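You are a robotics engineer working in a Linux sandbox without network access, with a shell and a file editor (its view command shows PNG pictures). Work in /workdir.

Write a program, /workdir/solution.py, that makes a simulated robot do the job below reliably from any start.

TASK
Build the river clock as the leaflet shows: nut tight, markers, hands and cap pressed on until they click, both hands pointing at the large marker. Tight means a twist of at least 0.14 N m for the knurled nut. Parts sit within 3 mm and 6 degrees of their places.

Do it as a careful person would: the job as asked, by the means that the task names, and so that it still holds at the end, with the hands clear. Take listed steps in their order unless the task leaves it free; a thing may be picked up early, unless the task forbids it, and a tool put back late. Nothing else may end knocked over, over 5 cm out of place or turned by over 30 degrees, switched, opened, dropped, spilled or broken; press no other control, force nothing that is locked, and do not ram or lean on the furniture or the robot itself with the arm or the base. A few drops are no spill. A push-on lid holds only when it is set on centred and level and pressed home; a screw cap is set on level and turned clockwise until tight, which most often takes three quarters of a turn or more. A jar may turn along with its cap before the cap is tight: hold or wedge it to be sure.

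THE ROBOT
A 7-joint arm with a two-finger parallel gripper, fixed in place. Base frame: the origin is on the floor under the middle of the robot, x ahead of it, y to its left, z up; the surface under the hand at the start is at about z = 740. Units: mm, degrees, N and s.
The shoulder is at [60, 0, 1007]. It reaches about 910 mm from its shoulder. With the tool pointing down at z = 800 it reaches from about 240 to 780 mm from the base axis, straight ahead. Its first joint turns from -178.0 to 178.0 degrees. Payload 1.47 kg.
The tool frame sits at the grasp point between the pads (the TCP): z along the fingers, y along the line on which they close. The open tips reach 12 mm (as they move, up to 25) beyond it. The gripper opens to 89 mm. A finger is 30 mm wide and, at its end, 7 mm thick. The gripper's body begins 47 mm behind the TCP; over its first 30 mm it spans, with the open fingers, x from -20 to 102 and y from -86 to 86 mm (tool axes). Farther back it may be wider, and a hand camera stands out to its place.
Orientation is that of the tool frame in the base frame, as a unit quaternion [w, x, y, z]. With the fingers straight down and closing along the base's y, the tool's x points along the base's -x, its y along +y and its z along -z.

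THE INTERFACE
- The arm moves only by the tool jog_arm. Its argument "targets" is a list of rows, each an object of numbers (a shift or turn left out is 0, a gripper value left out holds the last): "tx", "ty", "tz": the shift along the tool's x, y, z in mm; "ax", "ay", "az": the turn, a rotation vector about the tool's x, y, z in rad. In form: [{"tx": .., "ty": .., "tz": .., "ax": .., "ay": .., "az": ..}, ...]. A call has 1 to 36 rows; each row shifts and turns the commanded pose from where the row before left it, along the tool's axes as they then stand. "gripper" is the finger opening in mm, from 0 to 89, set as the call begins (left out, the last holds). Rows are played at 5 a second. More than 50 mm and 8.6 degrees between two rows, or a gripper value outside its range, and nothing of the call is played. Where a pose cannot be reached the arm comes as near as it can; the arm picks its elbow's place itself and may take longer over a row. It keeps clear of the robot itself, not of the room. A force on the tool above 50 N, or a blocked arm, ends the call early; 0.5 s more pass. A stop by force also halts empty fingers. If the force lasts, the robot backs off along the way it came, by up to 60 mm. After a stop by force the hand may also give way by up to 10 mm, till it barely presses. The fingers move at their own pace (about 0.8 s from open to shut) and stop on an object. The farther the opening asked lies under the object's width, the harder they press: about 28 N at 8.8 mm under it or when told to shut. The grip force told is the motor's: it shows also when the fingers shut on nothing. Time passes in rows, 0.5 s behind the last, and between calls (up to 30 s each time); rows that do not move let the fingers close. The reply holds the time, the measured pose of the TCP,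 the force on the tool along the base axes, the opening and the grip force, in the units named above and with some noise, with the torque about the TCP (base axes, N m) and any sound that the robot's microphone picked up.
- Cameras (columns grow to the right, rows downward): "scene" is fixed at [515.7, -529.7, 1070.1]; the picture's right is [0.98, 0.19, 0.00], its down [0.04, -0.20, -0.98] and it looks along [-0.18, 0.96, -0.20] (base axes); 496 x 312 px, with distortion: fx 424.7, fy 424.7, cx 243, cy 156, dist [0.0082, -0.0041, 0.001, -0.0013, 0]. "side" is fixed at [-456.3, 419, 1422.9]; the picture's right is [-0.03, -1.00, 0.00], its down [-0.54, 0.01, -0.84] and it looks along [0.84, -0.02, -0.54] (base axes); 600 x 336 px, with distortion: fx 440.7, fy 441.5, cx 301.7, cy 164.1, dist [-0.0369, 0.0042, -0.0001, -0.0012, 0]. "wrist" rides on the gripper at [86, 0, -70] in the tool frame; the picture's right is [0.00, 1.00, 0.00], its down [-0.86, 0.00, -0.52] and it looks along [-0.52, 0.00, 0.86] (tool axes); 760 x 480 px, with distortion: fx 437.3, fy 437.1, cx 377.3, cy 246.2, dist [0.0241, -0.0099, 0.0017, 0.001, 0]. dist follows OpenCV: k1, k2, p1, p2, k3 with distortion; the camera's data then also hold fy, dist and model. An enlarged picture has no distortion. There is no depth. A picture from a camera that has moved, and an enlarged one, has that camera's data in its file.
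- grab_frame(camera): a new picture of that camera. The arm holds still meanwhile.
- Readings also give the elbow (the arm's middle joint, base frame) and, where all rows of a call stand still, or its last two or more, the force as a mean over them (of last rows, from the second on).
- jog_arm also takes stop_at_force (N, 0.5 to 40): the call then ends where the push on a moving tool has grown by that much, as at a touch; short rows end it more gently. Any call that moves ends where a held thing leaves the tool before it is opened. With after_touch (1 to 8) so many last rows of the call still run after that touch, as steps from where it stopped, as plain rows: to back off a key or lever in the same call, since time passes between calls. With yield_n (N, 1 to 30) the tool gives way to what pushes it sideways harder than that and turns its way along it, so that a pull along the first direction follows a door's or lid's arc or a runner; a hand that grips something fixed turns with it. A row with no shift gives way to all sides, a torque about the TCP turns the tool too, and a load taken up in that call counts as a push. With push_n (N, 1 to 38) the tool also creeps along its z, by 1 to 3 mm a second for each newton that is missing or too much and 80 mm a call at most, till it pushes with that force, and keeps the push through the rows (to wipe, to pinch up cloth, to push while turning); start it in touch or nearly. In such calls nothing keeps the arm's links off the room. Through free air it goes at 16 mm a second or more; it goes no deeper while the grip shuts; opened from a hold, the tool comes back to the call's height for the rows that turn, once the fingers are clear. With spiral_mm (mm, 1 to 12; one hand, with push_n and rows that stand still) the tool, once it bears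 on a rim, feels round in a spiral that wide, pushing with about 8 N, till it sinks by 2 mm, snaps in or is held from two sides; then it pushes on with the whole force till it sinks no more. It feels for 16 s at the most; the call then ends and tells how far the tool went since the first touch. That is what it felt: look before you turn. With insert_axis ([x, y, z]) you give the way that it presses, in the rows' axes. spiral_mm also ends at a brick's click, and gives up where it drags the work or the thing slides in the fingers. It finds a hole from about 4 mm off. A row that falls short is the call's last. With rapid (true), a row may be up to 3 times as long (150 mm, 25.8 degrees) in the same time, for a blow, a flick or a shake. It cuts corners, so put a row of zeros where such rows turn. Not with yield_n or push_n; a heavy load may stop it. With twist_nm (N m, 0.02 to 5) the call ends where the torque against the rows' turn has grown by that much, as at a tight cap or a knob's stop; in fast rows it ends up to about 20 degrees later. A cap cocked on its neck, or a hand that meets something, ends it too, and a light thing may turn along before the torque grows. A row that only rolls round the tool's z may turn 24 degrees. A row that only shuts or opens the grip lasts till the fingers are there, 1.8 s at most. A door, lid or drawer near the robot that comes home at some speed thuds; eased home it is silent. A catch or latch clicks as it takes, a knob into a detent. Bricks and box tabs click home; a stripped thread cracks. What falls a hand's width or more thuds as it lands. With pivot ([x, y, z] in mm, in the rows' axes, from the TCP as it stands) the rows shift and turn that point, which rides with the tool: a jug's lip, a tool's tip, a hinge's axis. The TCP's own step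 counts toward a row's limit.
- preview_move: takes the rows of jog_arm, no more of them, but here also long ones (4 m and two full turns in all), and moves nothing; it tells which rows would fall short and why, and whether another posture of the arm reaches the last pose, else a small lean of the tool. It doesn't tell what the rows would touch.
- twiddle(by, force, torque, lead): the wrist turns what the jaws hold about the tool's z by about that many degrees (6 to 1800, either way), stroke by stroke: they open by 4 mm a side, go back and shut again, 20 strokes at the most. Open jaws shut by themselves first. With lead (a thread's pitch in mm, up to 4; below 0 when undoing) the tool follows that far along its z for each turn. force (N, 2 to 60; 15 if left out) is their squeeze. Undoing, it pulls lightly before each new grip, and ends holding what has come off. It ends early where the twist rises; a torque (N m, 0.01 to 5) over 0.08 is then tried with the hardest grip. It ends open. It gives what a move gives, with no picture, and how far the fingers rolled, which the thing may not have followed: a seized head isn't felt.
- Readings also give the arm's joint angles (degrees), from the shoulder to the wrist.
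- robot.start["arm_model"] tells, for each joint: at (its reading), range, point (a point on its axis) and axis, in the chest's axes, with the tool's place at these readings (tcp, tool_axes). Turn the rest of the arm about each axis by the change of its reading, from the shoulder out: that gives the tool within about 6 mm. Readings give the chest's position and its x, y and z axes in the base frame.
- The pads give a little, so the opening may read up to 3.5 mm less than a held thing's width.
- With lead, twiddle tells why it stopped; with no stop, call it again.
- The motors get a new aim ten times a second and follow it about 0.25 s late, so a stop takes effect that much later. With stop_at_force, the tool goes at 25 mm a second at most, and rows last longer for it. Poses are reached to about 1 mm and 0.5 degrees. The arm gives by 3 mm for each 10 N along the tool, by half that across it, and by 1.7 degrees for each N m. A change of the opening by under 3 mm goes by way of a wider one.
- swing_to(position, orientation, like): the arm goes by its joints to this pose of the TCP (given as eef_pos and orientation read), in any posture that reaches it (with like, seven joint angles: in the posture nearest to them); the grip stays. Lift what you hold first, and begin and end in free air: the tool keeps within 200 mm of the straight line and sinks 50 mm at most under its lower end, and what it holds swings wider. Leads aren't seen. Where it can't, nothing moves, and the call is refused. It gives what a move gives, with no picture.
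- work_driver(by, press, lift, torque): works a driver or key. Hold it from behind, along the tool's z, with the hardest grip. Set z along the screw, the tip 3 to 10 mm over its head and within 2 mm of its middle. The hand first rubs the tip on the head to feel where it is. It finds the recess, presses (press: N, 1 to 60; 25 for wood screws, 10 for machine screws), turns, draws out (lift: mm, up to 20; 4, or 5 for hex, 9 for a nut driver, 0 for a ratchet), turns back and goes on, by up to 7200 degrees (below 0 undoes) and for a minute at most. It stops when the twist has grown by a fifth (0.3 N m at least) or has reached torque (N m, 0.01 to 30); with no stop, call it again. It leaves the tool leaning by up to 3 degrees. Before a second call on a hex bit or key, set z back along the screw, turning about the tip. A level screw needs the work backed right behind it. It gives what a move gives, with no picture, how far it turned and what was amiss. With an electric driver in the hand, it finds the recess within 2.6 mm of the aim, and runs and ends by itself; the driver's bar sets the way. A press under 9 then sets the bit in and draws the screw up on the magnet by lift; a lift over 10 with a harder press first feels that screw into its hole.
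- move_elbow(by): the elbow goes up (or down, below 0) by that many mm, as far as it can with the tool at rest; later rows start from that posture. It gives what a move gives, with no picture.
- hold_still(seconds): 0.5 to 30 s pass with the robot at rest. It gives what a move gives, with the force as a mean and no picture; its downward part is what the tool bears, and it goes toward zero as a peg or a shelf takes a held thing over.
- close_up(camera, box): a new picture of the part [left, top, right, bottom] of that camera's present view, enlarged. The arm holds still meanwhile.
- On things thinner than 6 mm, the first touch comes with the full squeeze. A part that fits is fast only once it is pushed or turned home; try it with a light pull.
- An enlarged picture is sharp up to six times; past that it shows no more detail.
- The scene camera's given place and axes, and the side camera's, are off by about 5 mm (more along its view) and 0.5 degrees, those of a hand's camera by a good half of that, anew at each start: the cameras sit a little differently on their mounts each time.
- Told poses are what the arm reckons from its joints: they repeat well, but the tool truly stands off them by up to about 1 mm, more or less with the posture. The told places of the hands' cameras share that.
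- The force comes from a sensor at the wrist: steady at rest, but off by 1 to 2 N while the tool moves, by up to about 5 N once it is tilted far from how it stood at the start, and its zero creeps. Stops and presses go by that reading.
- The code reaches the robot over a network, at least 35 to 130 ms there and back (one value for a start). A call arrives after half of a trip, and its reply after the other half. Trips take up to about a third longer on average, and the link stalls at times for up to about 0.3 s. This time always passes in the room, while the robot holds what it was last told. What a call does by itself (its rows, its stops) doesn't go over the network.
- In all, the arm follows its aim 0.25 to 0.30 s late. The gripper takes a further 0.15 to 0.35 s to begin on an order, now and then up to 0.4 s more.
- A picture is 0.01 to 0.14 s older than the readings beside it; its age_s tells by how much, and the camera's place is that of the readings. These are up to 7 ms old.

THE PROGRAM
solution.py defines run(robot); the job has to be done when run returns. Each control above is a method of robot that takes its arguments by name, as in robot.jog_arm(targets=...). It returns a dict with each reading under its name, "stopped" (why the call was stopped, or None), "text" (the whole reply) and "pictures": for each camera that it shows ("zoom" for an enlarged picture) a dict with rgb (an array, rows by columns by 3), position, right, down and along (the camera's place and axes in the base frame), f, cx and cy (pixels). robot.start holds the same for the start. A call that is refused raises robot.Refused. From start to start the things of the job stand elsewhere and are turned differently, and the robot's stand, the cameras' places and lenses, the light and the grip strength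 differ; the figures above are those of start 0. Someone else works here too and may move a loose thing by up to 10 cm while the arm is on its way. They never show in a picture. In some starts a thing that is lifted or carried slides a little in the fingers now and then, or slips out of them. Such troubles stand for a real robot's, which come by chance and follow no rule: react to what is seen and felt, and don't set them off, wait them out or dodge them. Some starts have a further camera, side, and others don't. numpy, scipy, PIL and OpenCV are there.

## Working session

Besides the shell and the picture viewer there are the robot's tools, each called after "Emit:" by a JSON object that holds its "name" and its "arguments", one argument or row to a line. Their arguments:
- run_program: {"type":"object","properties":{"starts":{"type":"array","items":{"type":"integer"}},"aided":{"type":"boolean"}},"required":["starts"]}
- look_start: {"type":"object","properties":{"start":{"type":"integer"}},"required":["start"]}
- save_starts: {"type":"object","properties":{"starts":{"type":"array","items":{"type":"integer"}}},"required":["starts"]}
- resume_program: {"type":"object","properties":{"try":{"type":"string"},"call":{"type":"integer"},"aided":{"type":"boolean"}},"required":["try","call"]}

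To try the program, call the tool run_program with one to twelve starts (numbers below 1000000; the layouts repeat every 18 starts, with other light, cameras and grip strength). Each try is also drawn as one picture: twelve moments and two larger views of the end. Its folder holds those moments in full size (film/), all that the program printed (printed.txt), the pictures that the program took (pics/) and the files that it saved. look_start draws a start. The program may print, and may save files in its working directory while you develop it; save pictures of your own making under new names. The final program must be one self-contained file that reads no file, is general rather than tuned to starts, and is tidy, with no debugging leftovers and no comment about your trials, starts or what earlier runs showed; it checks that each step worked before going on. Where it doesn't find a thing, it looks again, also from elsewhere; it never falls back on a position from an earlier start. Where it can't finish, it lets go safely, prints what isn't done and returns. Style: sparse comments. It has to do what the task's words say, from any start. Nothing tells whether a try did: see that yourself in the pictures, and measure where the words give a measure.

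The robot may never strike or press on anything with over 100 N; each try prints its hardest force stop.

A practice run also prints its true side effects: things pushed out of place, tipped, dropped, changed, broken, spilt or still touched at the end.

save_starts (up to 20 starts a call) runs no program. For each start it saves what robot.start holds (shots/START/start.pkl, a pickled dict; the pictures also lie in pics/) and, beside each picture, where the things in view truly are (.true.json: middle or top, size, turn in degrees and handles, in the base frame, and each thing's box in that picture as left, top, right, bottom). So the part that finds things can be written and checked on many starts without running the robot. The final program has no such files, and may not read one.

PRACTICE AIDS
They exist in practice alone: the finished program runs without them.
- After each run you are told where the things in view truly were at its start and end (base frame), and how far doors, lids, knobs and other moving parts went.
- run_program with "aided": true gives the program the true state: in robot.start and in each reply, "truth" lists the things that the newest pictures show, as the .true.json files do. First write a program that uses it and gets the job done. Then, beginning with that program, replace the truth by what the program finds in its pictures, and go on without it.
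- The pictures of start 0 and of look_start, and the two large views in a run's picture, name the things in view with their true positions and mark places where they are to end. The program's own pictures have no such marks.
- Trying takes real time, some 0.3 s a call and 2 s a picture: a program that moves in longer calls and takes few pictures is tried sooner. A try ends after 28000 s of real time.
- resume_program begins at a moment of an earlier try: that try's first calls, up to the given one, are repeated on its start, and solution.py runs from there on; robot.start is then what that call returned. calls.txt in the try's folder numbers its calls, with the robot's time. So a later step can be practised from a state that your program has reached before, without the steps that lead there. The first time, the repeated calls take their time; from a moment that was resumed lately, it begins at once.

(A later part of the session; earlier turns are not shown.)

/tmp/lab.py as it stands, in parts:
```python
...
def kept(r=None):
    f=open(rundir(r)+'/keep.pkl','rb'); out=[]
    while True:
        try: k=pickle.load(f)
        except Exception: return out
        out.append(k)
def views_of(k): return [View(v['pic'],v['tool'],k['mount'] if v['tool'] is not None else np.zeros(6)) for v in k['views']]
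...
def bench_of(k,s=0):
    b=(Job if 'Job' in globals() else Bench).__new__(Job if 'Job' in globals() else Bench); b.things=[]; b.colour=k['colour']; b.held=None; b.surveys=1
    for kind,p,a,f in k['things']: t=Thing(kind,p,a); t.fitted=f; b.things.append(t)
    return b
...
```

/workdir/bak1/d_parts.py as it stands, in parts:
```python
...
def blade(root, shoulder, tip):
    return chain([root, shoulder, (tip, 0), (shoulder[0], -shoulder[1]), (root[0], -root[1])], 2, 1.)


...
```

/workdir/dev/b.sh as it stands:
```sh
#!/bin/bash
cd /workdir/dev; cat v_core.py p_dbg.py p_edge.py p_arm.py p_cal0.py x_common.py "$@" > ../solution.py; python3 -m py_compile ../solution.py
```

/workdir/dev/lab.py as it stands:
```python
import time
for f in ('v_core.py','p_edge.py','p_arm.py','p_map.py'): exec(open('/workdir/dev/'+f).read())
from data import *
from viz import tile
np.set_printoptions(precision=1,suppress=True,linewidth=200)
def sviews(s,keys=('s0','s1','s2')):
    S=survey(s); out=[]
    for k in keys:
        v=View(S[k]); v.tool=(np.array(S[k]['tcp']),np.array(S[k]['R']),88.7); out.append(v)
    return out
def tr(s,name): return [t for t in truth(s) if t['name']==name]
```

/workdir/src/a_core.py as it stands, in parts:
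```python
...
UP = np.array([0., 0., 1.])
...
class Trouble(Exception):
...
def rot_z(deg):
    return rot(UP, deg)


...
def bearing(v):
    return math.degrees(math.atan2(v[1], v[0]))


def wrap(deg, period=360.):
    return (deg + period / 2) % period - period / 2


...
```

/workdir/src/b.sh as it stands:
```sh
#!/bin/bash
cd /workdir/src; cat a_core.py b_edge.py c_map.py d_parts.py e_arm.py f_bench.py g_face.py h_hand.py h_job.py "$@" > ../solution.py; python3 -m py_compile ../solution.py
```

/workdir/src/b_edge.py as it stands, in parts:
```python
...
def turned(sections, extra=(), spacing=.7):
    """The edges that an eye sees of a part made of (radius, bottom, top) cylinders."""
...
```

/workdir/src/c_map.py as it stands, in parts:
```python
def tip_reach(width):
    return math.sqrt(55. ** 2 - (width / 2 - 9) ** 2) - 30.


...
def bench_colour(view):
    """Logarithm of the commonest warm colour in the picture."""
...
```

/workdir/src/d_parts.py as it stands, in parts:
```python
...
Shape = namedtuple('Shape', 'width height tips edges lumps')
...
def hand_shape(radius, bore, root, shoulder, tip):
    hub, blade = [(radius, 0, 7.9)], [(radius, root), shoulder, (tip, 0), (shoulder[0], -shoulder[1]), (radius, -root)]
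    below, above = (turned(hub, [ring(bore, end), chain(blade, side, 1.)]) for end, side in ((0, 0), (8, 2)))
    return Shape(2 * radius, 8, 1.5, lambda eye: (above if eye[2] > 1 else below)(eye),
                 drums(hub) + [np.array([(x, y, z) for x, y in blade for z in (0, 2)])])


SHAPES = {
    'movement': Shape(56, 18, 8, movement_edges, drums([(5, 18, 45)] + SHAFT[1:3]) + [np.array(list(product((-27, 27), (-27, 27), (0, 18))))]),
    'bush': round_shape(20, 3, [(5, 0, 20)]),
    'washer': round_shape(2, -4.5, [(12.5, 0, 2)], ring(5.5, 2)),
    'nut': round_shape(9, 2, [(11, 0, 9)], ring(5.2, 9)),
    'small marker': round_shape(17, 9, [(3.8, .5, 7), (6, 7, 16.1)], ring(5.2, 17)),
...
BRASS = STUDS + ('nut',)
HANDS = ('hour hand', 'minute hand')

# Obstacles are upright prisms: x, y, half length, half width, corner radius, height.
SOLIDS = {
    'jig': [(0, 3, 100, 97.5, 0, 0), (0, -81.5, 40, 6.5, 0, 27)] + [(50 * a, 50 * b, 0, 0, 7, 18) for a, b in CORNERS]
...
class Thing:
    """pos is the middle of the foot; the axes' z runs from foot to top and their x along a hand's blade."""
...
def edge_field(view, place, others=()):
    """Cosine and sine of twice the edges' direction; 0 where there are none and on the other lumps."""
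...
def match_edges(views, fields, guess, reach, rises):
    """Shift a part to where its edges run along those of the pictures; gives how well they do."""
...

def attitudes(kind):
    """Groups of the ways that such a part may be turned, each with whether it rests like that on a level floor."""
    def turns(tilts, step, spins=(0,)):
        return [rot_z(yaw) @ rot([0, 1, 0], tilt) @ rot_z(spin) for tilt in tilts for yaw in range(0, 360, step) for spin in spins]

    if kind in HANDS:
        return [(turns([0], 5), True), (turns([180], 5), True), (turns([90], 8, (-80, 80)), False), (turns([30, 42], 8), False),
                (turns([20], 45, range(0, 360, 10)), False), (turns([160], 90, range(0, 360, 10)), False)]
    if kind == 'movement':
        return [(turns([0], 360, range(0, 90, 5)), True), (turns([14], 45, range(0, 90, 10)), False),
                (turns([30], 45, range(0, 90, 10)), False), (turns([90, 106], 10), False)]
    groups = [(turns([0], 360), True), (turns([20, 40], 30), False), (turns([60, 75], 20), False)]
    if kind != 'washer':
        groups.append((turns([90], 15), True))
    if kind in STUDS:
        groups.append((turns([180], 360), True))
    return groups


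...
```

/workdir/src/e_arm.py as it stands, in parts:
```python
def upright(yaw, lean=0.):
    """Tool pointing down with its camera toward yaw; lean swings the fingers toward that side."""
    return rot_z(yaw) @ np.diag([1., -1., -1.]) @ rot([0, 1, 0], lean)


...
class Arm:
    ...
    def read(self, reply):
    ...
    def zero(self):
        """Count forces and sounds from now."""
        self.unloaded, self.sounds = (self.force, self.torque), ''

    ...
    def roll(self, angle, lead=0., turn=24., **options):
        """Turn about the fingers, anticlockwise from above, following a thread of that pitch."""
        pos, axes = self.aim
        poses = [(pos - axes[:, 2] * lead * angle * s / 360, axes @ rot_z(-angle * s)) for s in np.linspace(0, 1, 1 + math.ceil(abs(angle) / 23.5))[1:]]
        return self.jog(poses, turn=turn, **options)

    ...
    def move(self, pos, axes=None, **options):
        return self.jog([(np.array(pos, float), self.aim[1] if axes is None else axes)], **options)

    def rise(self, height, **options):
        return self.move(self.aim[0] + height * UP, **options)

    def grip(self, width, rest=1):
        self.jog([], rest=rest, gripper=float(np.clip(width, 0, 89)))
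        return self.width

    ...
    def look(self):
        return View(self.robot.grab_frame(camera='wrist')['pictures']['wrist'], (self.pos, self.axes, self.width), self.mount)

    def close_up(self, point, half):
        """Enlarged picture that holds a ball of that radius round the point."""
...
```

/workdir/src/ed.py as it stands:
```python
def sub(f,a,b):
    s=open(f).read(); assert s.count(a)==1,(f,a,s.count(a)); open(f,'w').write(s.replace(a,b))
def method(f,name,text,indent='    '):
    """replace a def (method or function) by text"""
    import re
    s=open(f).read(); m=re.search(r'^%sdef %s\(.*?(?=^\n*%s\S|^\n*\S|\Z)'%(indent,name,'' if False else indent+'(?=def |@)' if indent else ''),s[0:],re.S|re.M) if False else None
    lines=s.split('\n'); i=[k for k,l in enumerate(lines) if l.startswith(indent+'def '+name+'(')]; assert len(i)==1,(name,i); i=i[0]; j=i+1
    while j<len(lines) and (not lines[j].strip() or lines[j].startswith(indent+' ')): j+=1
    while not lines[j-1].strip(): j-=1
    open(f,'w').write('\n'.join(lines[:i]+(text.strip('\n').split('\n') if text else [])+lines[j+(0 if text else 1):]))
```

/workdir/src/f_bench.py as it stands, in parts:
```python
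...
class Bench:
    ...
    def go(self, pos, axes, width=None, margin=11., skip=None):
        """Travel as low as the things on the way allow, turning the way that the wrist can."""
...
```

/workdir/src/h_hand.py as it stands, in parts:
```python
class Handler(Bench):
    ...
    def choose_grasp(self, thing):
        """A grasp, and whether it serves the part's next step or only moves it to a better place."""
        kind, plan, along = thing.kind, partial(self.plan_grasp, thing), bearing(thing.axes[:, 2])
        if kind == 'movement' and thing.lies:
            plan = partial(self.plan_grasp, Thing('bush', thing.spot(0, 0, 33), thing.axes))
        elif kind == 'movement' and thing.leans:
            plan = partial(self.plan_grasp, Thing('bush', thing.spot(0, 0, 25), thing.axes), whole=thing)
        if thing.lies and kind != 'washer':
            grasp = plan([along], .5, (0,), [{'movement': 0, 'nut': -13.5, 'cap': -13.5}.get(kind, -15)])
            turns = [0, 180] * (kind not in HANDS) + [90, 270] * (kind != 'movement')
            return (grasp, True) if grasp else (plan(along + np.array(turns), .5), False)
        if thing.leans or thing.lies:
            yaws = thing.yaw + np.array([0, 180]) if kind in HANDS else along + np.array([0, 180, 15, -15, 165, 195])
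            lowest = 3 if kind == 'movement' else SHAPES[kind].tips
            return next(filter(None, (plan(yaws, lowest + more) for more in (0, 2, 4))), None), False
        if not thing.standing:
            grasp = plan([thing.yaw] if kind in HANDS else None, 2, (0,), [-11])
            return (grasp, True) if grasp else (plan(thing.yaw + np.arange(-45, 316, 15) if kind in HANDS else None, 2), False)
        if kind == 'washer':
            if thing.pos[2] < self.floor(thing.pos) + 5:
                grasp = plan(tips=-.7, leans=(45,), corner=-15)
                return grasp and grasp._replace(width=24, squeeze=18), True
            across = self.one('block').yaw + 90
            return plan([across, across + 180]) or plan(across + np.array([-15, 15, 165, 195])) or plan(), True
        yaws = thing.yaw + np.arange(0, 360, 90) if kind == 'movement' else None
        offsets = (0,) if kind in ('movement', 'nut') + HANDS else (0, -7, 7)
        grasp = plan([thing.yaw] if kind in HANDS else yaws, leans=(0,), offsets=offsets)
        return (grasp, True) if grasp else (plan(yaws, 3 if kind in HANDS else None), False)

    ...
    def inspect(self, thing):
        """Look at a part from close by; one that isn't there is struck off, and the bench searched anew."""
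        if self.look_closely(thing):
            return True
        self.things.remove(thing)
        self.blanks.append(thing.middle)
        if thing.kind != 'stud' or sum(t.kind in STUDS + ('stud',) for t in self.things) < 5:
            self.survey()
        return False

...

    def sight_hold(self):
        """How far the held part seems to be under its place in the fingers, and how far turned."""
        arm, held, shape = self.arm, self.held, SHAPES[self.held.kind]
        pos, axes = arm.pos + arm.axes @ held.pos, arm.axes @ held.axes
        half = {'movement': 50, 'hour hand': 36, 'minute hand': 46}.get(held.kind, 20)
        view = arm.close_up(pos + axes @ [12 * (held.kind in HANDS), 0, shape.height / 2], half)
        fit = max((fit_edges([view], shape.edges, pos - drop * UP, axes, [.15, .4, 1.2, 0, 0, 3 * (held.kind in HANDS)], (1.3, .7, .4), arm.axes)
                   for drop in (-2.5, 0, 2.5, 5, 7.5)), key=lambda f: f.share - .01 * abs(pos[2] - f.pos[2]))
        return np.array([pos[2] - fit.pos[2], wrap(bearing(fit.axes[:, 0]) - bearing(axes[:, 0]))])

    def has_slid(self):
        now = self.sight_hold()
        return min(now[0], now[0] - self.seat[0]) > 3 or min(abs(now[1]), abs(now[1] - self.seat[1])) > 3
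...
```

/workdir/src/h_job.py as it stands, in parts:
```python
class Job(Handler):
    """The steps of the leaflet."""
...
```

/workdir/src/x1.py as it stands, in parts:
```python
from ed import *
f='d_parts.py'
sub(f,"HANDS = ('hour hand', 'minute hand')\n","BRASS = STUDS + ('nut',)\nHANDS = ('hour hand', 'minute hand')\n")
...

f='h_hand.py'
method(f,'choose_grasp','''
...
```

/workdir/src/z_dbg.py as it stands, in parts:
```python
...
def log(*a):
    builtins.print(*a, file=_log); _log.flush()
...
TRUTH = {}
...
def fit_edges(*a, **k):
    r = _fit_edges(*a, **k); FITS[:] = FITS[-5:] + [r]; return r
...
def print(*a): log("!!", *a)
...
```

```bash
cd /workdir; for r in runs/044*; do echo $r; grep -E '^!!' $r/log.txt; done; awk '/locate True hour hand/{f=1} f' runs/044_start171/log.txt | sed -E 's/ j [-0-9,]+//' | cut -c1-170
```

```text
runs/044_start163
!! movement: the arm stopped on its way: stopped in row 8: the held thing left the tool; the commanded pose is now the measured one
!! movement: the arm stopped on its way: stopped in row 25: the held thing left the tool; the commanded pose is now the measured one
!! marker at 9: the arm stopped on its way: stopped in row 9: the held thing left the tool; the commanded pose is now the measured one
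!! The clock is built.
runs/044_start166
!! The clock is built.
runs/044_start170
!! The clock is built.
runs/044_start171
!! The clock is built.
runs/044_start176
!! The clock is built.
runs/044_start177
!! The clock is built.
* locate True hour hand 576.4,246.5,739.5 -159.8 axis 0.0,0.0,1.0 TRUE-est -0.3,0.6,0.5 yaw 110.0 tilt 0
 #331 540 go<take 576.8,246.2,776.9 y40.7,-0.0 d 0.4,-0.3,-0.2 F -0.1,-0.1,-0.1 T 0.02,-0.03,-0.01 w 28.7 0
 #332 542 feel<take 576.4,247.6,768.5 y40.7,-0.0 d 0.0,1.1,0.4 F -0.1,-0.5,0.4 T 0.07,-0.02,-0.02 w 28.7 0
 #333 543 grip<take 576.4,247.5,768.5 y40.4,-0.0 d 0.0,1.0,0.4 F -0.2,-0.4,0.5 T 0.05,-0.03,-0.01 w 14.7 28
* hold hour hand -0.6,-0.0,29.0 slide,turn -0.7,-2.4 TRUE-est 0.3,0.9,0.5 yaw 109.0 tilt 1
 #335 544 take<fetch 576.5,247.1,782.4 y40.4,-0.0 d 0.1,0.6,0.3 F 0.1,-0.3,0.1 T 0.05,0.00,-0.02 w 14.7 28
* took hour hand 576.4,246.5,768.1 yaw 41 lean 0 w 16/29
 #336 548 go<set_down 570.5,243.8,785.2 y-54.4,0.1 d -0.6,0.1,0.1 F -0.2,-0.3,0.3 T 0.04,-0.05,-0.01 w 14.7 27
 #337 550 feel<set_down 570.7,243.8,768.6 y-54.3,0.1 d -0.4,0.1,2.0 F -0.1,-0.7,0.6 T 0.08,-0.02,0.00 w 14.7 29 stopped in row 7: TOUCH
 #338 552 grip<let_go 570.7,243.8,768.6 y-54.3,0.1 d 0.0,0.0,0.0 F -0.1,-0.6,0.4 T 0.08,0.00,-0.01 w 25.9 0
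 #339 553 let_go<set_down 570.7,243.5,793.1 y-54.4,0.1 d 0.0,-0.3,-0.5 F -0.1,-0.4,0.3 T 0.04,-0.01,-0.01 w 25.9 0
 #340 556 go<go_to_look 568.8,256.5,820.5 y35.4,0.2 d 0.6,-0.1,0.2 F -0.1,-0.2,0.3 T 0.05,-0.02,-0.02 w 39.9 0
 #342 559 go<go_to_look 566.9,256.8,820.0 y105.4,0.1 d -0.0,0.1,-0.3 F -0.3,-0.2,0.3 T 0.01,-0.07,-0.03 w 39.9 0
* locate True hour hand 570.4,244.1,740.0 103.9 axis 0.0,0.0,1.0 TRUE-est 0.2,0.4,0.0 yaw 14.0 tilt 0
 #344 570 go<take 569.7,244.0,776.8 y103.6,0.1 d -0.7,-0.1,-0.8 F 0.1,-0.4,-0.3 T 0.03,-0.06,-0.01 w 29.0 0
 #345 571 feel<take 570.4,244.4,767.9 y103.6,0.2 d 0.0,0.3,0.7 F -0.2,-0.4,0.3 T 0.06,-0.05,-0.02 w 29.0 0
 #346 572 grip<take 570.4,244.4,768.0 y103.6,0.2 d 0.0,0.3,0.8 F -0.1,-0.3,0.4 T 0.06,-0.03,-0.01 w 16.1 28
* hold hour hand -0.4,-0.0,28.0 slide,turn 0.0,0.4 TRUE-est 0.1,0.3,0.0 yaw 14.0 tilt 0
 #348 573 take<fetch 570.2,244.3,781.9 y103.6,0.2 d -0.2,0.2,0.7 F 0.2,-0.5,0.2 T 0.08,0.02,-0.02 w 16.1 28
* took hour hand 570.4,244.1,767.2 yaw 104 lean 0 w 16/29
 #349 577 go<lower 379.1,350.1,858.6 y44.0,0.0 d 0.4,0.3,0.1 F -0.1,-0.4,0.6 T 0.06,-0.02,-0.01 w 15.0 28
* hold hour hand -0.4,-0.0,28.0 slide,turn -1.0,0.2 TRUE-est -0.5,0.3,-0.6 yaw -31.0 tilt 1
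 #351 578 lower<press_home 379.1,349.9,856.3 y43.4,0.0 d 0.4,0.1,0.8 F -0.4,-0.4,0.3 T 0.05,-0.06,-0.01 w 15.0 28
 #352 581 feel<lower 378.8,349.6,825.1 y43.4,0.1 d 0.1,-0.2,2.9 F 0.1,-0.2,0.9 T 0.12,-0.03,0.00 w 14.7 29 heard: snap stopped in row 9: TOUCH
* lowered -0.1 snap
 #353 582 grip<let_go 379.1,349.8,826.3 y43.4,0.1 d 0.3,0.2,1.2 F 0.1,-0.3,0.1 T 0.08,-0.02,-0.01 w 25.9 0
 #354 584 let_go<press_home 379.0,349.7,851.3 y43.4,0.1 d 0.2,0.1,1.2 F -0.2,-0.3,0.4 T 0.05,-0.03,-0.01 w 25.9 0
 #355 586 go<go_to_look 382.1,347.8,882.1 y-24.8,0.0 d 0.2,-0.4,0.5 F -0.1,-0.5,0.2 T 0.07,-0.03,-0.01 w 50.0 0
 #357 589 go<go_to_look 380.9,353.0,882.0 y44.9,-0.0 d 0.1,0.7,0.4 F -0.0,-0.4,0.3 T 0.03,0.01,-0.02 w 50.0 0
* seated True hour hand -0.2,-0.0,0.1 -0.5 0.65 TRUE-est -0.5,0.8,-0.1 yaw -24.0 tilt 0
 #359 591 go<go_to_look 396.0,367.5,898.6 y44.9,-0.0 d 0.0,0.3,-0.2 F 0.1,-0.4,0.5 T 0.06,0.01,-0.02 w 80.1 0
* face True 378.90,349.43,769.83 -46.06 [8] TRUE-est 0.1,-0.3,0.2 yaw -46.0 tilt 0
 #361 594 go<go_to_look 378.6,348.1,873.9 y115.2,-0.3 d -0.3,0.0,0.6 F -0.0,-0.2,0.2 T 0.01,0.00,-0.02 w 50.0 0
 #363 597 go<go_to_look 377.2,348.8,874.3 y45.0,-0.1 d 0.0,0.2,1.0 F 0.1,-0.3,0.3 T 0.04,0.01,-0.02 w 50.0 0
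* shaft 378.60,349.71,751.35 0.75 TRUE-est -0.6,0.3,0.6 yaw -46.0 tilt 0
 #365 600 go<go_to_look 656.1,230.5,853.5 y87.9,0.2 d -0.3,-0.4,-1.0 F 0.1,-0.1,0.4 T 0.01,0.02,-0.02 w 39.9 0
 #367 604 go<go_to_look 657.5,210.1,819.8 y17.8,0.1 d 0.8,0.4,-0.5 F -0.1,-0.4,0.0 T 0.06,-0.01,-0.02 w 39.9 0
* locate True minute hand 657.5,190.7,740.7 93.4 axis 0.0,0.0,1.0 TRUE-est -0.0,0.4,-0.7 yaw 4.0 tilt 0
 #369 614 go<take 657.1,190.6,778.5 y17.8,0.1 d -0.4,-0.1,0.1 F -0.2,-0.4,0.3 T 0.05,-0.05,-0.01 w 27.3 0
 #370 615 feel<take 656.9,190.7,769.6 y17.8,-0.5 d -0.6,0.0,0.3 F -0.2,-0.3,0.4 T 0.03,-0.03,-0.01 w 27.3 0
 #371 616 grip<take 656.9,190.7,769.6 y17.8,-0.3 d -0.6,0.0,0.3 F -0.2,-0.4,0.4 T 0.04,-0.05,0.00 w 13.6 28
* hold minute hand 0.8,0.0,28.9 slide,turn 0.3,0.0 TRUE-est -0.3,1.1,-0.7 yaw 3.0 tilt 0
 #373 617 take<fetch 657.2,190.7,783.9 y17.8,-0.3 d -0.3,0.0,0.6 F -0.2,-0.4,0.3 T 0.06,-0.03,-0.02 w 13.6 28
* took minute hand 657.5,190.7,769.3 yaw 18 lean 0 w 14/27
 #374 619 go<set_down 577.9,196.4,785.8 y-17.2,0.1 d -0.1,-0.0,0.8 F -0.1,0.0,0.0 T 0.00,-0.02,-0.02 w 13.6 28
 #375 621 feel<set_down 577.9,196.6,769.3 y-17.2,0.1 d -0.1,0.2,2.8 F -0.4,-0.3,1.1 T 0.07,-0.02,-0.01 w 13.3 28 stopped in row 7: TOUCH
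 #376 623 grip<let_go 577.8,196.6,769.3 y-17.2,0.1 d -0.1,0.0,0.0 F -0.1,-0.3,0.6 T 0.04,-0.01,-0.01 w 24.5 0
 #377 624 let_go<set_down 577.8,196.4,794.2 y-17.2,0.1 d -0.1,-0.2,-0.1 F 0.2,-0.1,0.2 T 0.02,0.03,-0.02 w 24.5 0
 #378 625 go<go_to_look 589.0,211.8,820.6 y-11.5,-0.2 d -0.2,0.2,0.3 F -0.1,-0.1,0.6 T 0.02,-0.01,-0.02 w 40.2 0
 #380 628 go<go_to_look 589.1,212.3,820.6 y58.2,-0.1 d 0.6,-0.3,0.3 F -0.1,-0.3,0.1 T 0.05,-0.03,-0.01 w 40.2 0
* locate True minute hand 577.9,196.5,740.2 54.2 axis 0.0,0.0,1.0 TRUE-est 0.2,0.7,-0.2 yaw -36.0 tilt 0
 #382 639 go<take 577.2,196.5,777.4 y54.6,-0.1 d -0.7,-0.0,-0.5 F 0.0,-0.4,0.2 T 0.02,-0.03,-0.01 w 27.3 0
 #383 640 feel<take 578.4,196.3,767.1 y54.1,0.2 d 0.5,-0.2,-0.2 F -0.1,-0.2,0.4 T 0.02,-0.01,-0.01 w 27.3 0
 #384 642 grip<take 578.4,196.4,767.1 y54.1,0.2 d 0.5,-0.1,-0.2 F -0.1,-0.2,0.4 T 0.03,-0.01,-0.01 w 14.0 28
* hold minute hand -0.3,0.0,26.9 slide,turn 0.2,-0.1 TRUE-est -0.1,0.9,-0.2 yaw -36.0 tilt 0
 #386 643 take<fetch 578.0,196.1,781.4 y54.1,0.2 d 0.1,-0.4,0.1 F -0.4,-0.6,0.0 T 0.09,-0.05,-0.02 w 14.0 28
* took minute hand 577.9,196.5,767.3 yaw 54 lean 0 w 14/27
 #387 647 go<lower 379.4,349.5,858.1 y43.9,-0.1 d 0.6,-0.4,0.6 F -0.2,0.0,0.3 T 0.00,-0.03,-0.01 w 13.6 28
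* hold minute hand -0.3,0.0,26.9 slide,turn -1.2,-0.0 TRUE-est 0.3,1.0,-1.2 yaw -32.0 tilt 2
 #389 648 lower<press_home 378.8,350.4,854.4 y43.9,0.3 d 0.0,0.5,-0.1 F -0.3,-0.2,0.2 T 0.02,-0.04,-0.01 w 13.6 28
 #390 650 feel<lower 379.4,349.9,840.0 y43.9,0.3 d 0.6,0.0,9.8 F 0.0,-0.3,0.2 T 0.04,0.01,-0.01 w 13.3 28 stopped in row 6: TOUCH
 #391 652 feel<lower 378.9,350.0,832.3 y43.9,-0.3 d 0.1,0.1,2.1 F 0.1,-0.6,1.0 T 0.07,0.02,-0.02 w 13.3 28 stopped in row 3: TOUCH
* lowered -0.9 
 #392 653 press_home<click_on 379.0,350.1,832.2 y43.9,-0.2 d 0.1,0.1,1.5 F -0.1,-0.8,2.6 T 0.08,0.00,-0.02 w 13.3 28
 #393 654 press_home<click_on 378.9,350.1,832.1 y43.9,0.0 d -0.1,0.2,3.0 F 0.3,-0.9,5.9 T 0.04,0.01,-0.02 w 13.3 28
 #394 655 press_home<click_on 379.1,350.3,832.0 y43.9,0.1 d 0.1,0.5,4.5 F -0.8,-2.3,9.7 T 0.02,0.01,-0.01 w 13.3 28 heard: snap
 #395 656 let_go<press_home 378.8,350.2,832.0 y43.9,0.0 d -0.2,0.4,-0.3 F 1.7,0.5,0.8 T 0.14,-0.10,0.00 w 13.3 28
 #396 658 grip<let_go 378.6,349.9,832.4 y43.9,0.0 d -0.4,0.1,0.1 F 0.3,-0.2,0.6 T 0.00,-0.03,-0.01 w 24.5 0
 #397 659 let_go<press_home 378.4,349.7,856.7 y43.9,0.0 d -0.6,-0.1,-0.6 F -0.2,0.0,0.1 T -0.01,-0.03,-0.02 w 24.5 0
 #398 662 go<go_to_look 381.7,348.7,890.5 y-25.1,-0.2 d -0.3,0.3,-0.1 F -0.2,-0.2,0.5 T 0.02,-0.01,-0.02 w 50.4 0
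 #400 665 go<go_to_look 380.8,352.6,890.3 y44.8,0.1 d -0.2,0.1,-0.3 F -0.0,-0.2,0.2 T 0.04,0.00,-0.02 w 50.4 0
* seated True minute hand -0.6,-0.1,0.6 -0.6 0.53 TRUE-est -1.2,0.5,-0.1 yaw -26.0 tilt 0
 #402 668 go<go_to_look 377.4,350.5,872.7 y-25.1,0.1 d 0.1,-0.1,-0.6 F -0.1,-0.4,0.2 T 0.04,-0.02,-0.02 w 50.4 0
 #404 671 go<go_to_look 377.3,348.4,874.0 y45.0,0.0 d -0.0,-0.4,0.7 F -0.1,-0.3,0.3 T 0.06,-0.03,-0.02 w 50.4 0
* shaft 378.03,349.74,751.35 0.86 TRUE-est -0.0,0.3,0.6 yaw -46.0 tilt 0
 #406 673 go<go_to_look 496.0,179.1,817.2 y92.3,0.1 d -0.3,-0.4,0.1 F 0.1,-0.6,0.2 T 0.03,-0.03,-0.02 w 40.2 0
 #408 676 go<go_to_look 495.1,181.1,817.0 y22.4,0.3 d 0.2,0.4,-0.1 F -0.2,-0.4,0.2 T 0.05,-0.04,-0.02 w 40.2 0
* locate True cap 496.6,181.4,740.7 0.0 axis 0.0,0.0,1.0 TRUE-est 0.4,0.6,-0.7 yaw -138.0 tilt 0
 #410 678 go<take 496.3,180.9,779.8 y22.4,0.3 d -0.3,-0.5,0.2 F 0.4,0.0,-0.1 T 0.05,0.03,-0.01 w 25.2 0
 #411 680 feel<take 496.7,181.9,767.4 y22.6,-0.1 d 0.1,0.5,-0.5 F 0.1,0.1,0.2 T -0.02,0.01,-0.02 w 25.2 0
 #412 681 grip<take 496.7,181.9,767.4 y22.6,-0.1 d 0.1,0.5,-0.5 F 0.1,0.1,0.3 T -0.01,0.00,-0.02 w 11.9 28
* hold cap -0.3,-0.0,26.7 slide,turn -0.4,0.0 TRUE-est -0.4,0.3,-0.7 yaw -138.0 tilt 0
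 #414 682 take<fetch 496.7,181.7,781.6 y22.7,-0.1 d 0.1,0.3,-0.3 F 0.1,-0.3,-0.2 T 0.04,0.00,-0.01 w 11.9 28
* took cap 496.6,181.4,767.9 yaw 23 lean 0 w 12/25
 #415 686 go<lower 378.4,350.1,857.7 y44.8,-0.1 d 0.2,0.2,-0.0 F -0.5,-0.5,0.4 T 0.07,-0.07,-0.01 w 11.9 28
* hold cap -0.3,-0.0,26.7 slide,turn 0.0,0.0 TRUE-est -0.1,0.1,-1.0 yaw -116.0 tilt 0
 #417 687 lower<press_home 378.3,350.2,854.8 y45.3,-0.1 d 0.1,0.3,0.1 F -0.2,-0.6,0.1 T 0.08,-0.04,-0.01 w 11.9 28
 #418 689 feel<lower 378.2,349.8,846.4 y45.2,-0.1 d -0.0,-0.1,7.7 F 0.3,-0.7,0.1 T 0.04,-0.01,-0.02 w 11.9 28 stopped in row 5: TOUCH
 #419 690 feel<lower 378.3,350.1,844.0 y44.7,-0.2 d 0.1,0.2,5.3 F 0.0,-0.5,0.9 T 0.03,0.01,-0.02 w 11.9 28 stopped in row 2: TOUCH
 #420 691 feel<lower 378.4,350.2,844.0 y44.8,-0.1 d 0.2,0.3,5.3 F -0.1,-0.5,0.8 T 0.04,-0.02,-0.02 w 11.9 28 stopped in row 2: TOUCH
* lowered 2.3 
 #421 692 press_home<click_on 378.5,350.4,843.9 y44.7,0.0 d 0.1,0.2,1.5 F 0.0,-0.5,2.6 T 0.07,-0.03,-0.02 w 11.9 28
 #422 693 press_home<click_on 378.8,350.5,843.8 y44.7,0.0 d 0.4,0.3,3.0 F -1.0,-1.9,6.6 T 0.07,0.01,-0.02 w 11.9 28
 #423 694 press_home<click_on 378.9,350.6,843.6 y44.8,0.3 d 0.6,0.5,4.4 F -1.3,-3.3,9.8 T 0.05,0.07,-0.02 w 11.9 28
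 #424 695 press_home<click_on 378.7,350.2,843.0 y44.8,0.3 d 0.5,0.5,5.4 F -2.5,-2.1,9.9 T -0.02,0.03,-0.01 w 11.9 28 heard: snap
 #425 696 let_go<press_home 378.2,350.0,842.8 y44.8,0.1 d -0.0,0.3,-0.5 F 1.1,0.1,0.8 T 0.06,-0.09,-0.01 w 11.9 28
 #426 698 grip<let_go 377.8,349.8,843.3 y44.8,0.1 d -0.4,0.1,0.0 F 0.3,-0.2,0.3 T 0.04,-0.03,-0.02 w 21.7 0
 #427 699 let_go<press_home 377.5,349.4,868.2 y44.8,0.1 d -0.7,-0.3,-0.1 F -0.2,-0.6,0.4 T 0.09,-0.03,-0.02 w 21.7 0
 #428 702 go<go_to_look 381.0,348.1,899.6 y-24.6,0.3 d -0.5,-0.3,-0.5 F -0.4,-0.4,0.2 T 0.06,-0.07,-0.02 w 49.7 0
 #430 704 go<go_to_look 380.1,352.7,899.2 y45.0,0.3 d -0.3,0.2,-0.9 F -0.3,-0.4,0.3 T 0.05,-0.07,-0.02 w 49.7 0
* seated True cap -0.2,0.1,0.9 0.0 0.95 TRUE-est -0.0,0.3,-0.1 yaw -116.0 tilt 0
!! The clock is built.
 #432 706 grip<get_free 380.1,352.7,899.2 y45.0,0.3 d 0.0,0.0,0.0 F -0.4,-0.3,0.4 T 0.02,-0.08,-0.01 w 59.5 0
 #433 707 get_free<withdraw 380.3,352.0,940.3 y45.1,0.4 d 0.2,-0.7,1.1 F -0.1,-0.2,0.2 T 0.03,-0.01,-0.02 w 59.5 0
 #434 708 withdraw 380.1,352.6,990.2 y45.2,0.3 d 0.0,-0.1,0.2 F -0.3,-0.5,0.2 T 0.07,-0.04,-0.01 w 59.5 0
```

```bash
cd /workdir/src; cat z_exp.py; sed -n '355,360p' ../runs/044_start171/calls.txt | cut -c1-150; awk '/locate True minute hand/{f=1} f' ../runs/044_start176/log.txt | sed -E 's/ j [-0-9,]+//' | grep -E 'hold|seated|grip<take|lower|press' | head -14 | cut -c1-150; grep -h 'hold.*hand' -B1 ../runs/04[24]*/log.txt | grep -o ' w [0-9.]* ' | tr -d '\n'
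```

```text
JOINTS = True
def run(robot):
    b = Job(robot); a = b.arm
    a.mount = np.array([-1.519,-0.671,-2.442,-0.127,0.335,-0.103])
    b.things = [Thing('jig', [446.5,490.8,751], rot_z(-44.8)), Thing('face', [448,492.7,770.3], rot_z(-43.2)), Thing('movement', [447.6,492.3,751], rot_z(-44.8))]
    def probe(tag):
        a.move(at_height(a.aim[0], 930))
        b.sight_face(); 
        p = b.one('face').spot(40, -30, 14)
        b.go(p + 50 * UP, upright(45), width=20)
        for _ in range(2):
            a.feel([(p + 15 * UP, upright(45))], 3., step=2); log('* touch', tag, _f(a.pos), 'push %.1f' % a.push, _f(a.joints, 0)); a.rise(8, rest=1)
    b.colour = bench_colour(a.look())
    probe('a')
    a.move(at_height(a.aim[0], 1000)); log('* swing', a.swing(at_height(a.aim[0], 990), upright(45)))
    probe('b')
355 586.4 s jog_arm
356 586.5 s close_up
357 589.4 s jog_arm
358 589.5 s close_up
359 590.8 s jog_arm
360 590.8 s grab_frame
 #346 568 grip<take 572.4,302.8,767.2 y20.5,-0.1 d 0.6,0.8,-0.2 F 0.1,-0.4,0.1 T 0.07,0.03,0.00 w 13.9 28
* hold minute hand -0.8,-0.0,27.0 slide,turn -0.6,-0.2 TRUE-est -0.3,-0.0,-0.2 yaw -70.0 tilt 1
 #349 574 go<lower 308.1,424.1,857.1 y46.8,0.0 d 0.0,1.3,-0.6 F -0.4,-0.5,-0.4 T 0.08,-0.06,-0.01 w 13.9 28
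* hold minute hand -0.8,-0.0,27.0 slide,turn -0.2,0.0 TRUE-est 0.4,-0.6,-0.1 yaw -43.0 tilt 0
 #351 576 lower<press_home 308.1,422.9,855.0 y47.3,0.0 d 0.0,0.1,0.3 F -0.2,0.2,-0.1 T -0.02,-0.03,0.01 w 13.9 28
 #352 578 feel<lower 308.1,422.6,832.8 y47.3,-0.0 d 0.0,-0.2,2.4 F -0.5,-0.9,-0.5 T 0.05,-0.08,0.02 w 13.9 28 heard: snap stopped in row 7: TOUCH
* lowered -0.6 snap
 #354 580 let_go<press_home 307.8,422.7,858.0 y47.3,0.1 d -0.3,0.1,0.2 F -0.2,0.0,-0.7 T 0.01,-0.03,-0.01 w 23.9 0
* seated True minute hand -0.1,-0.1,-0.0 -0.4 0.55 TRUE-est -0.4,-0.4,-0.4 yaw -50.0 tilt 0
 #369 603 grip<take 488.7,261.0,768.0 y31.2,0.1 d -0.0,0.0,0.2 F -0.4,-0.3,0.2 T 0.03,-0.06,0.01 w 12.1 28
* hold cap -0.1,-0.0,27.3 slide,turn -0.4,0.0 TRUE-est -0.7,0.0,-0.7 yaw -142.0 tilt 0
 #372 608 go<lower 307.0,422.1,859.2 y45.0,-0.0 d -0.7,-0.3,0.5 F -0.1,-0.4,-0.3 T 0.07,-0.03,0.01 w 12.1 28
* hold cap -0.1,-0.0,27.3 slide,turn 0.0,0.0 TRUE-est 0.1,-0.1,-0.9 yaw -128.0 tilt 0
 #374 609 lower<press_home 307.9,422.3,855.7 y45.0,-0.0 d 0.2,-0.1,-0.0 F -0.6,-0.7,-0.1 T 0.10,-0.10,0.00 w 12.1 28
 w 16.1  w 16.1  w 16.1  w 14.1  w 14.1  w 15.9  w 15.9  w 14.1  w 14.1  w 14.1  w 16.1  w 16.1  w 13.3  w 13.9  w 13.9  w 15.9  w 15.9  w 12.7  w 14.0  w 14.0  w 14.7  w 16.0  w 16.0  w 14.1  w 14.1  w 14.7  w 16.1  w 15.0  w 13.6  w 14.0  w 13.6  w 16.1  w 16.1  w 16.1  w 13.9  w 13.9  w 15.9  w 15.9  w 14.0  w 14.0 
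```

```bash
cd /workdir/src; grep -m1 mount ../runs/044_start171/log.txt; cat > z_exp.py <<'EOF'
JOINTS = False
def run(robot):
    b = Job(robot); a = b.arm
    a.mount = kept_mount
    b.things = [Thing('jig', [378.6,349.7,751.4], rot_z(-45)), Thing('face', [378.9,349.4,770], rot_z(-46)), Thing('movement', [378.6,349.7,751.35], rot_z(-45))]
    b.colour = bench_colour(a.look())
    def tr(tag):
        a.look(); log('* ', tag, [(t['name'], t['centre'], t['yaw'], t['tilt']) for t in TRUTH['last'] if t['name'] in ('hour hand', 'clock face', 'clock movement')])
    tr('start')
    foot = np.array([378.6, 349.7, 797.2]); yaw = 66 - 22.5
    b.go(foot + (45 + tip_reach(15)) * UP, upright(yaw), width=27)
    a.move(foot + (3.5 + tip_reach(15)) * UP, step=8, rest=2)
    a.zero(); a.grip(0, rest=2); tr('gripped')
    for k in range(8):
        a.roll(-3, rest=1); tr('rolled %d twist %.2f' % (-3 * k - 3, a.twist))
    a.grip(25); tr('open'); a.grip(0, rest=2)
    for k in range(5):
        a.rise(1.2, rest=1); log('* pull %.1f' % a.push)
    tr('pulled')
    for k in range(6):
        a.rise(-1.4, rest=1); log('* push %.1f' % a.push)
    a.rise(2, rest=1); a.grip(25); a.rise(40); tr('end')
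EOF
python3 - <<'EOF'
from lab import *
m=kept('044_start171')[-1]['mount']
s=open('z_exp.py').read().replace('kept_mount','np.array(%s)'%[round(float(x),3) for x in m]); open('z_exp.py','w').write(s)
EOF
./b.sh z_dbg.py z_exp.py
```

```text
* face True 217.10,456.26,763.98 -47.56 [8, 8, 8, 8] TRUE-est -0.1,-0.0,0.0 yaw -47.0 tilt 0 mount 1.381,0.198,-2.246,-0.145,0.144,0.313
```

Emit:
{"name": "resume_program", "arguments": {
  "try": "044_start171",
  "call": 357,
  "aided": true
}}

```text
start 171: the program ran to its end; ended at 621 s after 42 calls; force stops 0; side effects: none; picture: runs/045_start171/film.png
truly, at the start (base frame, mm): clock movement middle [690.0, 62.0, 774.0], turned -78.0 degrees; clock face middle [221.0, 460.0, 771.0], turned -47.0 degrees; washer middle [502.0, 57.0, 767.0], turned -140.0 degrees; large hour marker middle [475.0, 180.0, 748.0], turned -128.0 degrees; small hour marker middle [390.0, 56.0, 748.0], turned 145.0 degrees; small hour marker middle [557.0, 32.0, 748.0], turned -66.0 degrees; small hour marker middle [527.0, -24.0, 748.0], turned -13.0 degrees; knurled nut middle [466.0, 225.0, 744.0], turned -175.0 degrees; hour hand middle [562.0, 242.0, 744.0], turned 110.0 degrees; minute hand middle [656.0, 213.0, 744.0], turned 4.0 degrees; center cap middle [497.0, 182.0, 745.0], turned -138.0 degrees; drilled block middle [450.0, 118.0, 753.0], turned -50.0 degrees; leaflet middle [599.0, 477.0, 873.0], turned -47.0 degrees
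truly, at the end (base frame, mm): clock movement middle [378.0, 350.0, 786.0], turned -46.0 degrees; clock face middle [383.0, 354.0, 777.0], turned -46.0 degrees; washer middle [378.0, 350.0, 785.0], turned -136.0 degrees; large hour marker middle [423.0, 393.0, 785.0], turned 85.0 degrees; small hour marker middle [334.0, 307.0, 785.0], turned 179.0 degrees; small hour marker middle [422.0, 305.0, 785.0], turned -26.0 degrees; small hour marker middle [336.0, 395.0, 785.0], turned 33.0 degrees; knurled nut middle [378.0, 350.0, 790.0], turned -55.0 degrees; hour hand middle [389.0, 360.0, 802.0], turned -47.0 degrees; minute hand middle [656.0, 213.0, 744.0], turned 4.0 degrees; center cap middle [497.0, 182.0, 745.0], turned -138.0 degrees; drying rest middle [217.0, 456.0, 752.0], turned -59.0 degrees; leaflet middle [599.0, 477.0, 873.0], turned -47.0 degrees; drilled block middle [450.0, 119.0, 753.0], turned -50.0 degrees
```

```bash
cd /workdir; sed -E "s/\('clock movement[^)]*\),? ?//; s/clock //" runs/045_start171/log.txt | cut -c1-170
```

```text
 #0 589 __init__<<lambda> 380.9,352.8,882.2 y44.9,-0.0 d  F -0.0,-0.4,0.3 T 0.03,0.01,-0.02 w 50.0 0
*  start [('face', [383.0, 353.0, 777.0], -46.0, 0), ('hour hand', [384.0, 364.0, 802.0], -24.0, 0)]
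 #4 591 go 378.2,349.3,867.2 y43.9,-0.0 d -0.4,-0.4,0.0 F 0.2,-0.2,0.1 T 0.04,0.01,-0.01 w 27.3 0
 #5 593  378.5,350.2,825.1 y43.9,-0.0 d -0.1,0.5,-0.6 F -0.1,-0.2,0.3 T 0.07,-0.02,-0.02 w 27.3 0
 #6 595 grip 378.7,350.1,826.1 y43.9,-0.0 d 0.1,0.4,0.4 F 0.0,-0.3,0.4 T 0.03,-0.01,0.00 w 14.7 28
*  gripped [('face', [382.0, 354.0, 777.0], -46.0, 0), ('hour hand', [384.0, 364.0, 802.0], -24.0, 0)]
 #8 596 roll 379.0,350.0,826.0 y41.2,0.1 d 0.4,0.3,0.3 F 0.5,-1.1,2.6 T -0.01,-0.03,0.14 w 14.7 28
*  rolled -3 twist 0.16 [('face', [383.0, 354.0, 777.0], -46.0, 0), ('hour hand', [385.0, 364.0, 802.0], -25.0, 0)]
 #10 597 roll 378.9,349.9,825.9 y37.8,-0.1 d 0.3,0.2,0.2 F 0.0,-0.3,0.3 T 0.04,0.00,-0.01 w 14.7 28 heard: pop
*  rolled -6 twist 0.01 [('face', [383.0, 354.0, 777.0], -46.0, 0), ('hour hand', [385.0, 363.0, 801.0], -29.0, 0)]
 #12 598 roll 379.0,350.0,826.0 y34.8,0.0 d 0.4,0.3,0.3 F -0.3,-0.2,0.2 T 0.02,-0.05,-0.02 w 14.7 28
*  rolled -9 twist 0.00 [('face', [383.0, 354.0, 777.0], -46.0, 0), ('hour hand', [386.0, 363.0, 802.0], -32.0, 0)]
 #14 599 roll 378.9,350.0,825.9 y31.9,0.0 d 0.3,0.3,0.2 F -0.1,-0.2,0.4 T 0.03,-0.02,-0.02 w 14.7 28
*  rolled -12 twist 0.00 [('face', [383.0, 354.0, 777.0], -46.0, 0), ('hour hand', [387.0, 363.0, 801.0], -35.0, 0)]
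 #16 600 roll 378.9,350.0,825.9 y28.6,-0.0 d 0.3,0.3,0.2 F 0.2,-0.2,0.6 T 0.01,0.02,-0.02 w 14.7 29
*  rolled -15 twist 0.00 [('face', [383.0, 354.0, 777.0], -46.0, 0), ('hour hand', [387.0, 362.0, 801.0], -38.0, 0)]
 #18 602 roll 378.9,350.0,825.9 y25.8,-0.0 d 0.3,0.3,0.2 F -0.2,-0.5,0.5 T 0.07,-0.04,-0.01 w 14.7 28
*  rolled -18 twist 0.01 [('face', [383.0, 354.0, 777.0], -46.0, 0), ('hour hand', [388.0, 362.0, 801.0], -41.0, 0)]
 #20 603 roll 379.0,350.0,825.9 y22.7,-0.0 d 0.4,0.3,0.2 F 0.0,-0.2,0.3 T 0.02,0.00,-0.01 w 14.7 28
*  rolled -21 twist 0.01 [('face', [383.0, 354.0, 777.0], -46.0, 0), ('hour hand', [388.0, 361.0, 801.0], -44.0, 0)]
 #22 604 roll 379.0,350.0,825.9 y19.5,-0.0 d 0.4,0.3,0.2 F -0.1,-0.5,0.1 T 0.07,-0.01,-0.02 w 14.7 28
*  rolled -24 twist 0.00 [('face', [383.0, 354.0, 777.0], -46.0, 0), ('hour hand', [389.0, 361.0, 801.0], -47.0, 0)]
 #24 605 grip 378.9,350.0,825.9 y19.5,-0.0 d 0.3,0.3,0.2 F -0.1,-0.4,0.1 T 0.05,-0.03,-0.02 w 25.2 0
*  open [('face', [383.0, 354.0, 777.0], -46.0, 0), ('hour hand', [389.0, 361.0, 801.0], -47.0, 3)]
 #26 607 grip 378.9,350.0,825.8 y19.5,-0.0 d 0.3,0.3,0.1 F -0.0,-0.4,0.2 T 0.04,0.00,-0.02 w 14.7 28
 #27 608  378.9,350.0,827.4 y19.5,0.1 d 0.3,0.3,0.5 F 0.0,-0.5,0.8 T 0.06,0.00,-0.02 w 14.7 27
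* pull 0.5
 #28 609  378.8,350.4,828.2 y19.5,-0.0 d 0.2,0.7,0.1 F 0.1,-0.6,0.3 T 0.08,0.01,-0.01 w 14.7 28
* pull 0.0
 #29 610  379.0,350.1,829.5 y19.5,-0.0 d 0.4,0.4,0.2 F 0.0,-0.6,0.4 T 0.07,0.01,-0.01 w 14.7 28
* pull 0.1
 #30 611  379.2,350.1,830.4 y19.5,-0.0 d 0.6,0.4,-0.1 F 0.0,-0.5,0.3 T 0.07,-0.01,-0.01 w 14.7 28
* pull 0.0
 #31 612  379.0,350.2,831.4 y19.5,-0.0 d 0.4,0.5,-0.3 F -0.2,-0.4,0.3 T 0.04,-0.03,-0.02 w 14.7 28
* pull 0.0
*  pulled [('face', [383.0, 354.0, 777.0], -46.0, 0), ('hour hand', [389.0, 361.0, 806.0], -47.0, 3)]
 #33 613  378.9,350.2,830.2 y19.5,-0.0 d 0.3,0.5,-0.1 F -0.1,-0.5,0.4 T 0.07,-0.02,-0.02 w 14.7 28
* push 0.1
 #34 614  378.9,350.3,829.3 y19.5,-0.0 d 0.3,0.6,0.4 F 0.1,-0.4,0.5 T 0.06,0.00,-0.01 w 14.7 28
* push 0.2
 #35 615  378.9,350.1,827.3 y19.5,-0.0 d 0.3,0.4,-0.2 F -0.4,-0.3,0.7 T 0.03,-0.05,0.00 w 14.7 28
* push 0.4
 #36 616  378.9,350.2,826.8 y19.5,0.1 d 0.3,0.5,0.7 F -0.5,-0.3,1.6 T 0.02,-0.06,-0.01 w 14.7 28
* push 1.3
 #37 617  379.2,350.0,825.9 y19.5,0.1 d 0.6,0.3,1.2 F -0.6,-1.3,2.9 T 0.05,-0.05,0.00 w 14.7 28 heard: snap
* push 2.6
 #38 618  379.2,350.0,825.9 y19.5,0.1 d 0.6,0.3,2.6 F -1.2,-1.6,4.7 T 0.03,-0.03,0.00 w 14.7 28
* push 4.4
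 #39 619  379.2,350.0,825.9 y19.5,0.1 d 0.6,0.3,0.6 F -0.8,-1.0,2.7 T 0.06,-0.08,0.00 w 14.7 28
 #40 620 grip 379.0,350.1,825.0 y19.5,0.1 d 0.4,0.4,-0.3 F -0.3,-0.5,1.3 T 0.04,0.01,-0.02 w 25.2 0
 #41 621  378.5,350.1,865.7 y19.5,-0.1 d -0.1,0.4,0.4 F 0.1,-0.3,0.1 T 0.04,0.02,-0.03 w 25.2 0
*  end [('face', [383.0, 354.0, 777.0], -46.0, 0), ('hour hand', [389.0, 360.0, 802.0], -47.0, 0)]
```

```bash
cd /workdir/src; python3 - <<'EOF'
from ed import *
sub('d_parts.py',"Shape(2 * radius, 8, 1.5, lambda","Shape(2 * radius, 8, 3, lambda")
sub('d_parts.py',"""def attitudes(kind):""","""def blade_turned(views, hand, rises):
    \"\"\"The hand's axes, turned about its hub to where the pictures show the blade.\"\"\"
    fields = [edge_field(view, hand.pos) for view in views]
    return max((hand.axes @ rot_z(turn) for turn in range(-90, 91, 2)),
               key=lambda axes: match_edges(views, fields, Thing(hand.kind, hand.pos, axes), 1., rises))


def attitudes(kind):""")
sub('h_hand.py',"""        grasp = plan([thing.yaw] if kind in HANDS else yaws, leans=(0,), offsets=offsets)
        return (grasp, True) if grasp else (plan(yaws, 3 if kind in HANDS else None), False)""","""        grasp = plan(thing.yaw + HUB_FLATS if kind in HANDS else yaws, leans=(0,), offsets=offsets)
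        return (grasp, True) if grasp else (plan(yaws), False)""")
sub('d_parts.py',"""HANDS = ('hour hand', 'minute hand')
""","""HANDS = ('hour hand', 'minute hand')
# A hand's hub is eight-sided to the touch, and creeps round in the fingers unless it is held by its flats.
HUB_FLATS = np.array([22.5, -22.5, 67.5, -67.5])
""")
sub('h_hand.py',"""        self.things.remove(thing)
        self.held, self.grasp""","""        if thing.fitted:
            arm.zero()
            arm.roll(-12, turn=3, rest=1)
            if 'pop' not in arm.sounds:
                raise Trouble(f'the {thing.kind} does not come loose')
        self.things.remove(thing)
        self.held, self.grasp""")
method('h_hand.py','sight_hold','''
    def sight_hold(self):
        """How far the held part seems to be under its place in the fingers, and how far turned."""
        arm, held, shape = self.arm, self.held, SHAPES[self.held.kind]
        pos, axes, is_hand = arm.pos + arm.axes @ held.pos, arm.axes @ held.axes, held.kind in HANDS
        half = {'movement': 50, 'hour hand': 36, 'minute hand': 46}.get(held.kind, 20)
        view = arm.close_up(pos + axes @ [12 * is_hand, 0, shape.height / 2], half)
        turned_axes = blade_turned([view], Thing(held.kind, pos, axes), [0, -2, -4]) if is_hand else axes
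        fit = max((fit_edges([view], shape.edges, pos - drop * UP, turned_axes, [.15, .4, 1.2, 0, 0, 2 * is_hand], (1.3, .7, .4), arm.axes)
                   for drop in (-2.5, 0, 2.5, 5, 7.5)), key=lambda f: f.share - .01 * abs(pos[2] - f.pos[2]))
        return np.array([pos[2] - fit.pos[2], wrap(bearing(fit.axes[:, 0]) - bearing(axes[:, 0]))])
''')
EOF
python3 - <<'EOF'
from t22 import *
for run in ('044_start171','044_start176','044_start163','044_start166','044_start170','044_start177','042_start108','042_start124','043_start1','043_start11'):
    K=kept(run); out=[]
    for i,k in enumerate(K):
        if k['name'].startswith('hold') and 'hand' in k['name']:
            kind=k['name'][5:]; V=views_of(k); p,A,_=V[0].tool; h=Thing(kind,p+A@k['held'][0],A@k['held'][1])
            t=[t for t in k['truth'] or [] if t['name']==kind]
            t0=time.time(); ax=blade_turned(V,h,[0,-2,-4])
            out.append('H%s %.0f/%.0f'%(kind[0],wrap(bearing(ax[:,0])-h.yaw),wrap(t[0]['yaw']+90-h.yaw) if t else 999))
        if k['name']=='is_seated':
            b=bench_of(k); th=b.things[-1]
            if th.kind in HANDS:
                V=views_of(k); t=[t for t in k['truth'] or [] if t['name']==th.kind]; ax=blade_turned(V,th,[0])
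                fit=fit_edges(V,SHAPES[th.kind].edges,th.pos,ax,[2,2,2,0,0,3])
                out.append('S%s %.1f/%.0f %.2f'%(th.kind[0],wrap(bearing(fit.axes[:,0])-th.yaw),wrap(t[0]['yaw']+90-th.yaw) if t else 999,fit.share))
    print(run,' | '.join(out),'%.1fs'%(time.time()-t0))
EOF
```

```text
044_start171 Hh 0/-1 | Hh 0/0 | Hh 14/15 | Sh 22.3/22 0.78 | Hm -2/-0 | Hm 0/-0 | Hm 14/14 | Sm 19.9/20 0.73 1.4s
044_start176 Hh -2/-1 | Hh 0/-0 | Hh 0/-0 | Sh -0.1/0 0.82 | Hm 0/-0 | Hm 0/0 | Sm -7.5/-7 0.87 1.3s
044_start163 Hh 0/-0 | Hh 0/-0 | Sh 0.1/0 0.75 | Hm 0/1 | Hm 0/-0 | Hm 0/-0 | Sm 0.1/0 0.74 1.7s
044_start166 Hh 0/0 | Hh 0/-0 | Sh 0.1/0 0.73 | Hm 2/3 | Hm 0/-0 | Hm 0/0 | Sm 0.1/-0 0.88 1.8s
044_start170 Hh -2/-1 | Hh 0/-0 | Hh 0/0 | Sh -0.3/0 0.77 | Hm 0/-0 | Hm 0/0 | Sm -0.1/0 0.78 1.5s
044_start177 Hh 0/0 | Hh 0/0 | Sh 0.1/-0 0.79 | Hm 0/-0 | Hm 0/-1 | Sm -0.1/-0 0.78 1.4s
042_start108 Hh 80/10 | Hh 0/0 | Hh 0/0 | Sh -0.2/0 0.82 | Hm 0/0 | Hm 0/0 | Sm -0.2/-0 0.74 1.5s
042_start124 Hh 0/0 | Hh 0/1 | Sh 0.7/0 0.80 | Hm -2/-1 | Hm 0/-0 | Hm 0/-1 | Sm -0.2/-0 0.87 1.3s
043_start1 Hh 0/-0 | Hh 0/-0 | Hh 0/-1 | Sh -0.1/-1 0.74 | Hm 0/1 | Hm 0/-0 0.5s
043_start11 Hh 0/0 | Hh 0/-0 | Hh 0/0 | Hh 0/0 | Sh 0.6/0 0.78 | Hm 0/1 | Hm 0/-1 | Hm -4/-2 | Hm 0/-0 | Hm 0/0 | Sm 0.1/0 0.81 1.4s
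```

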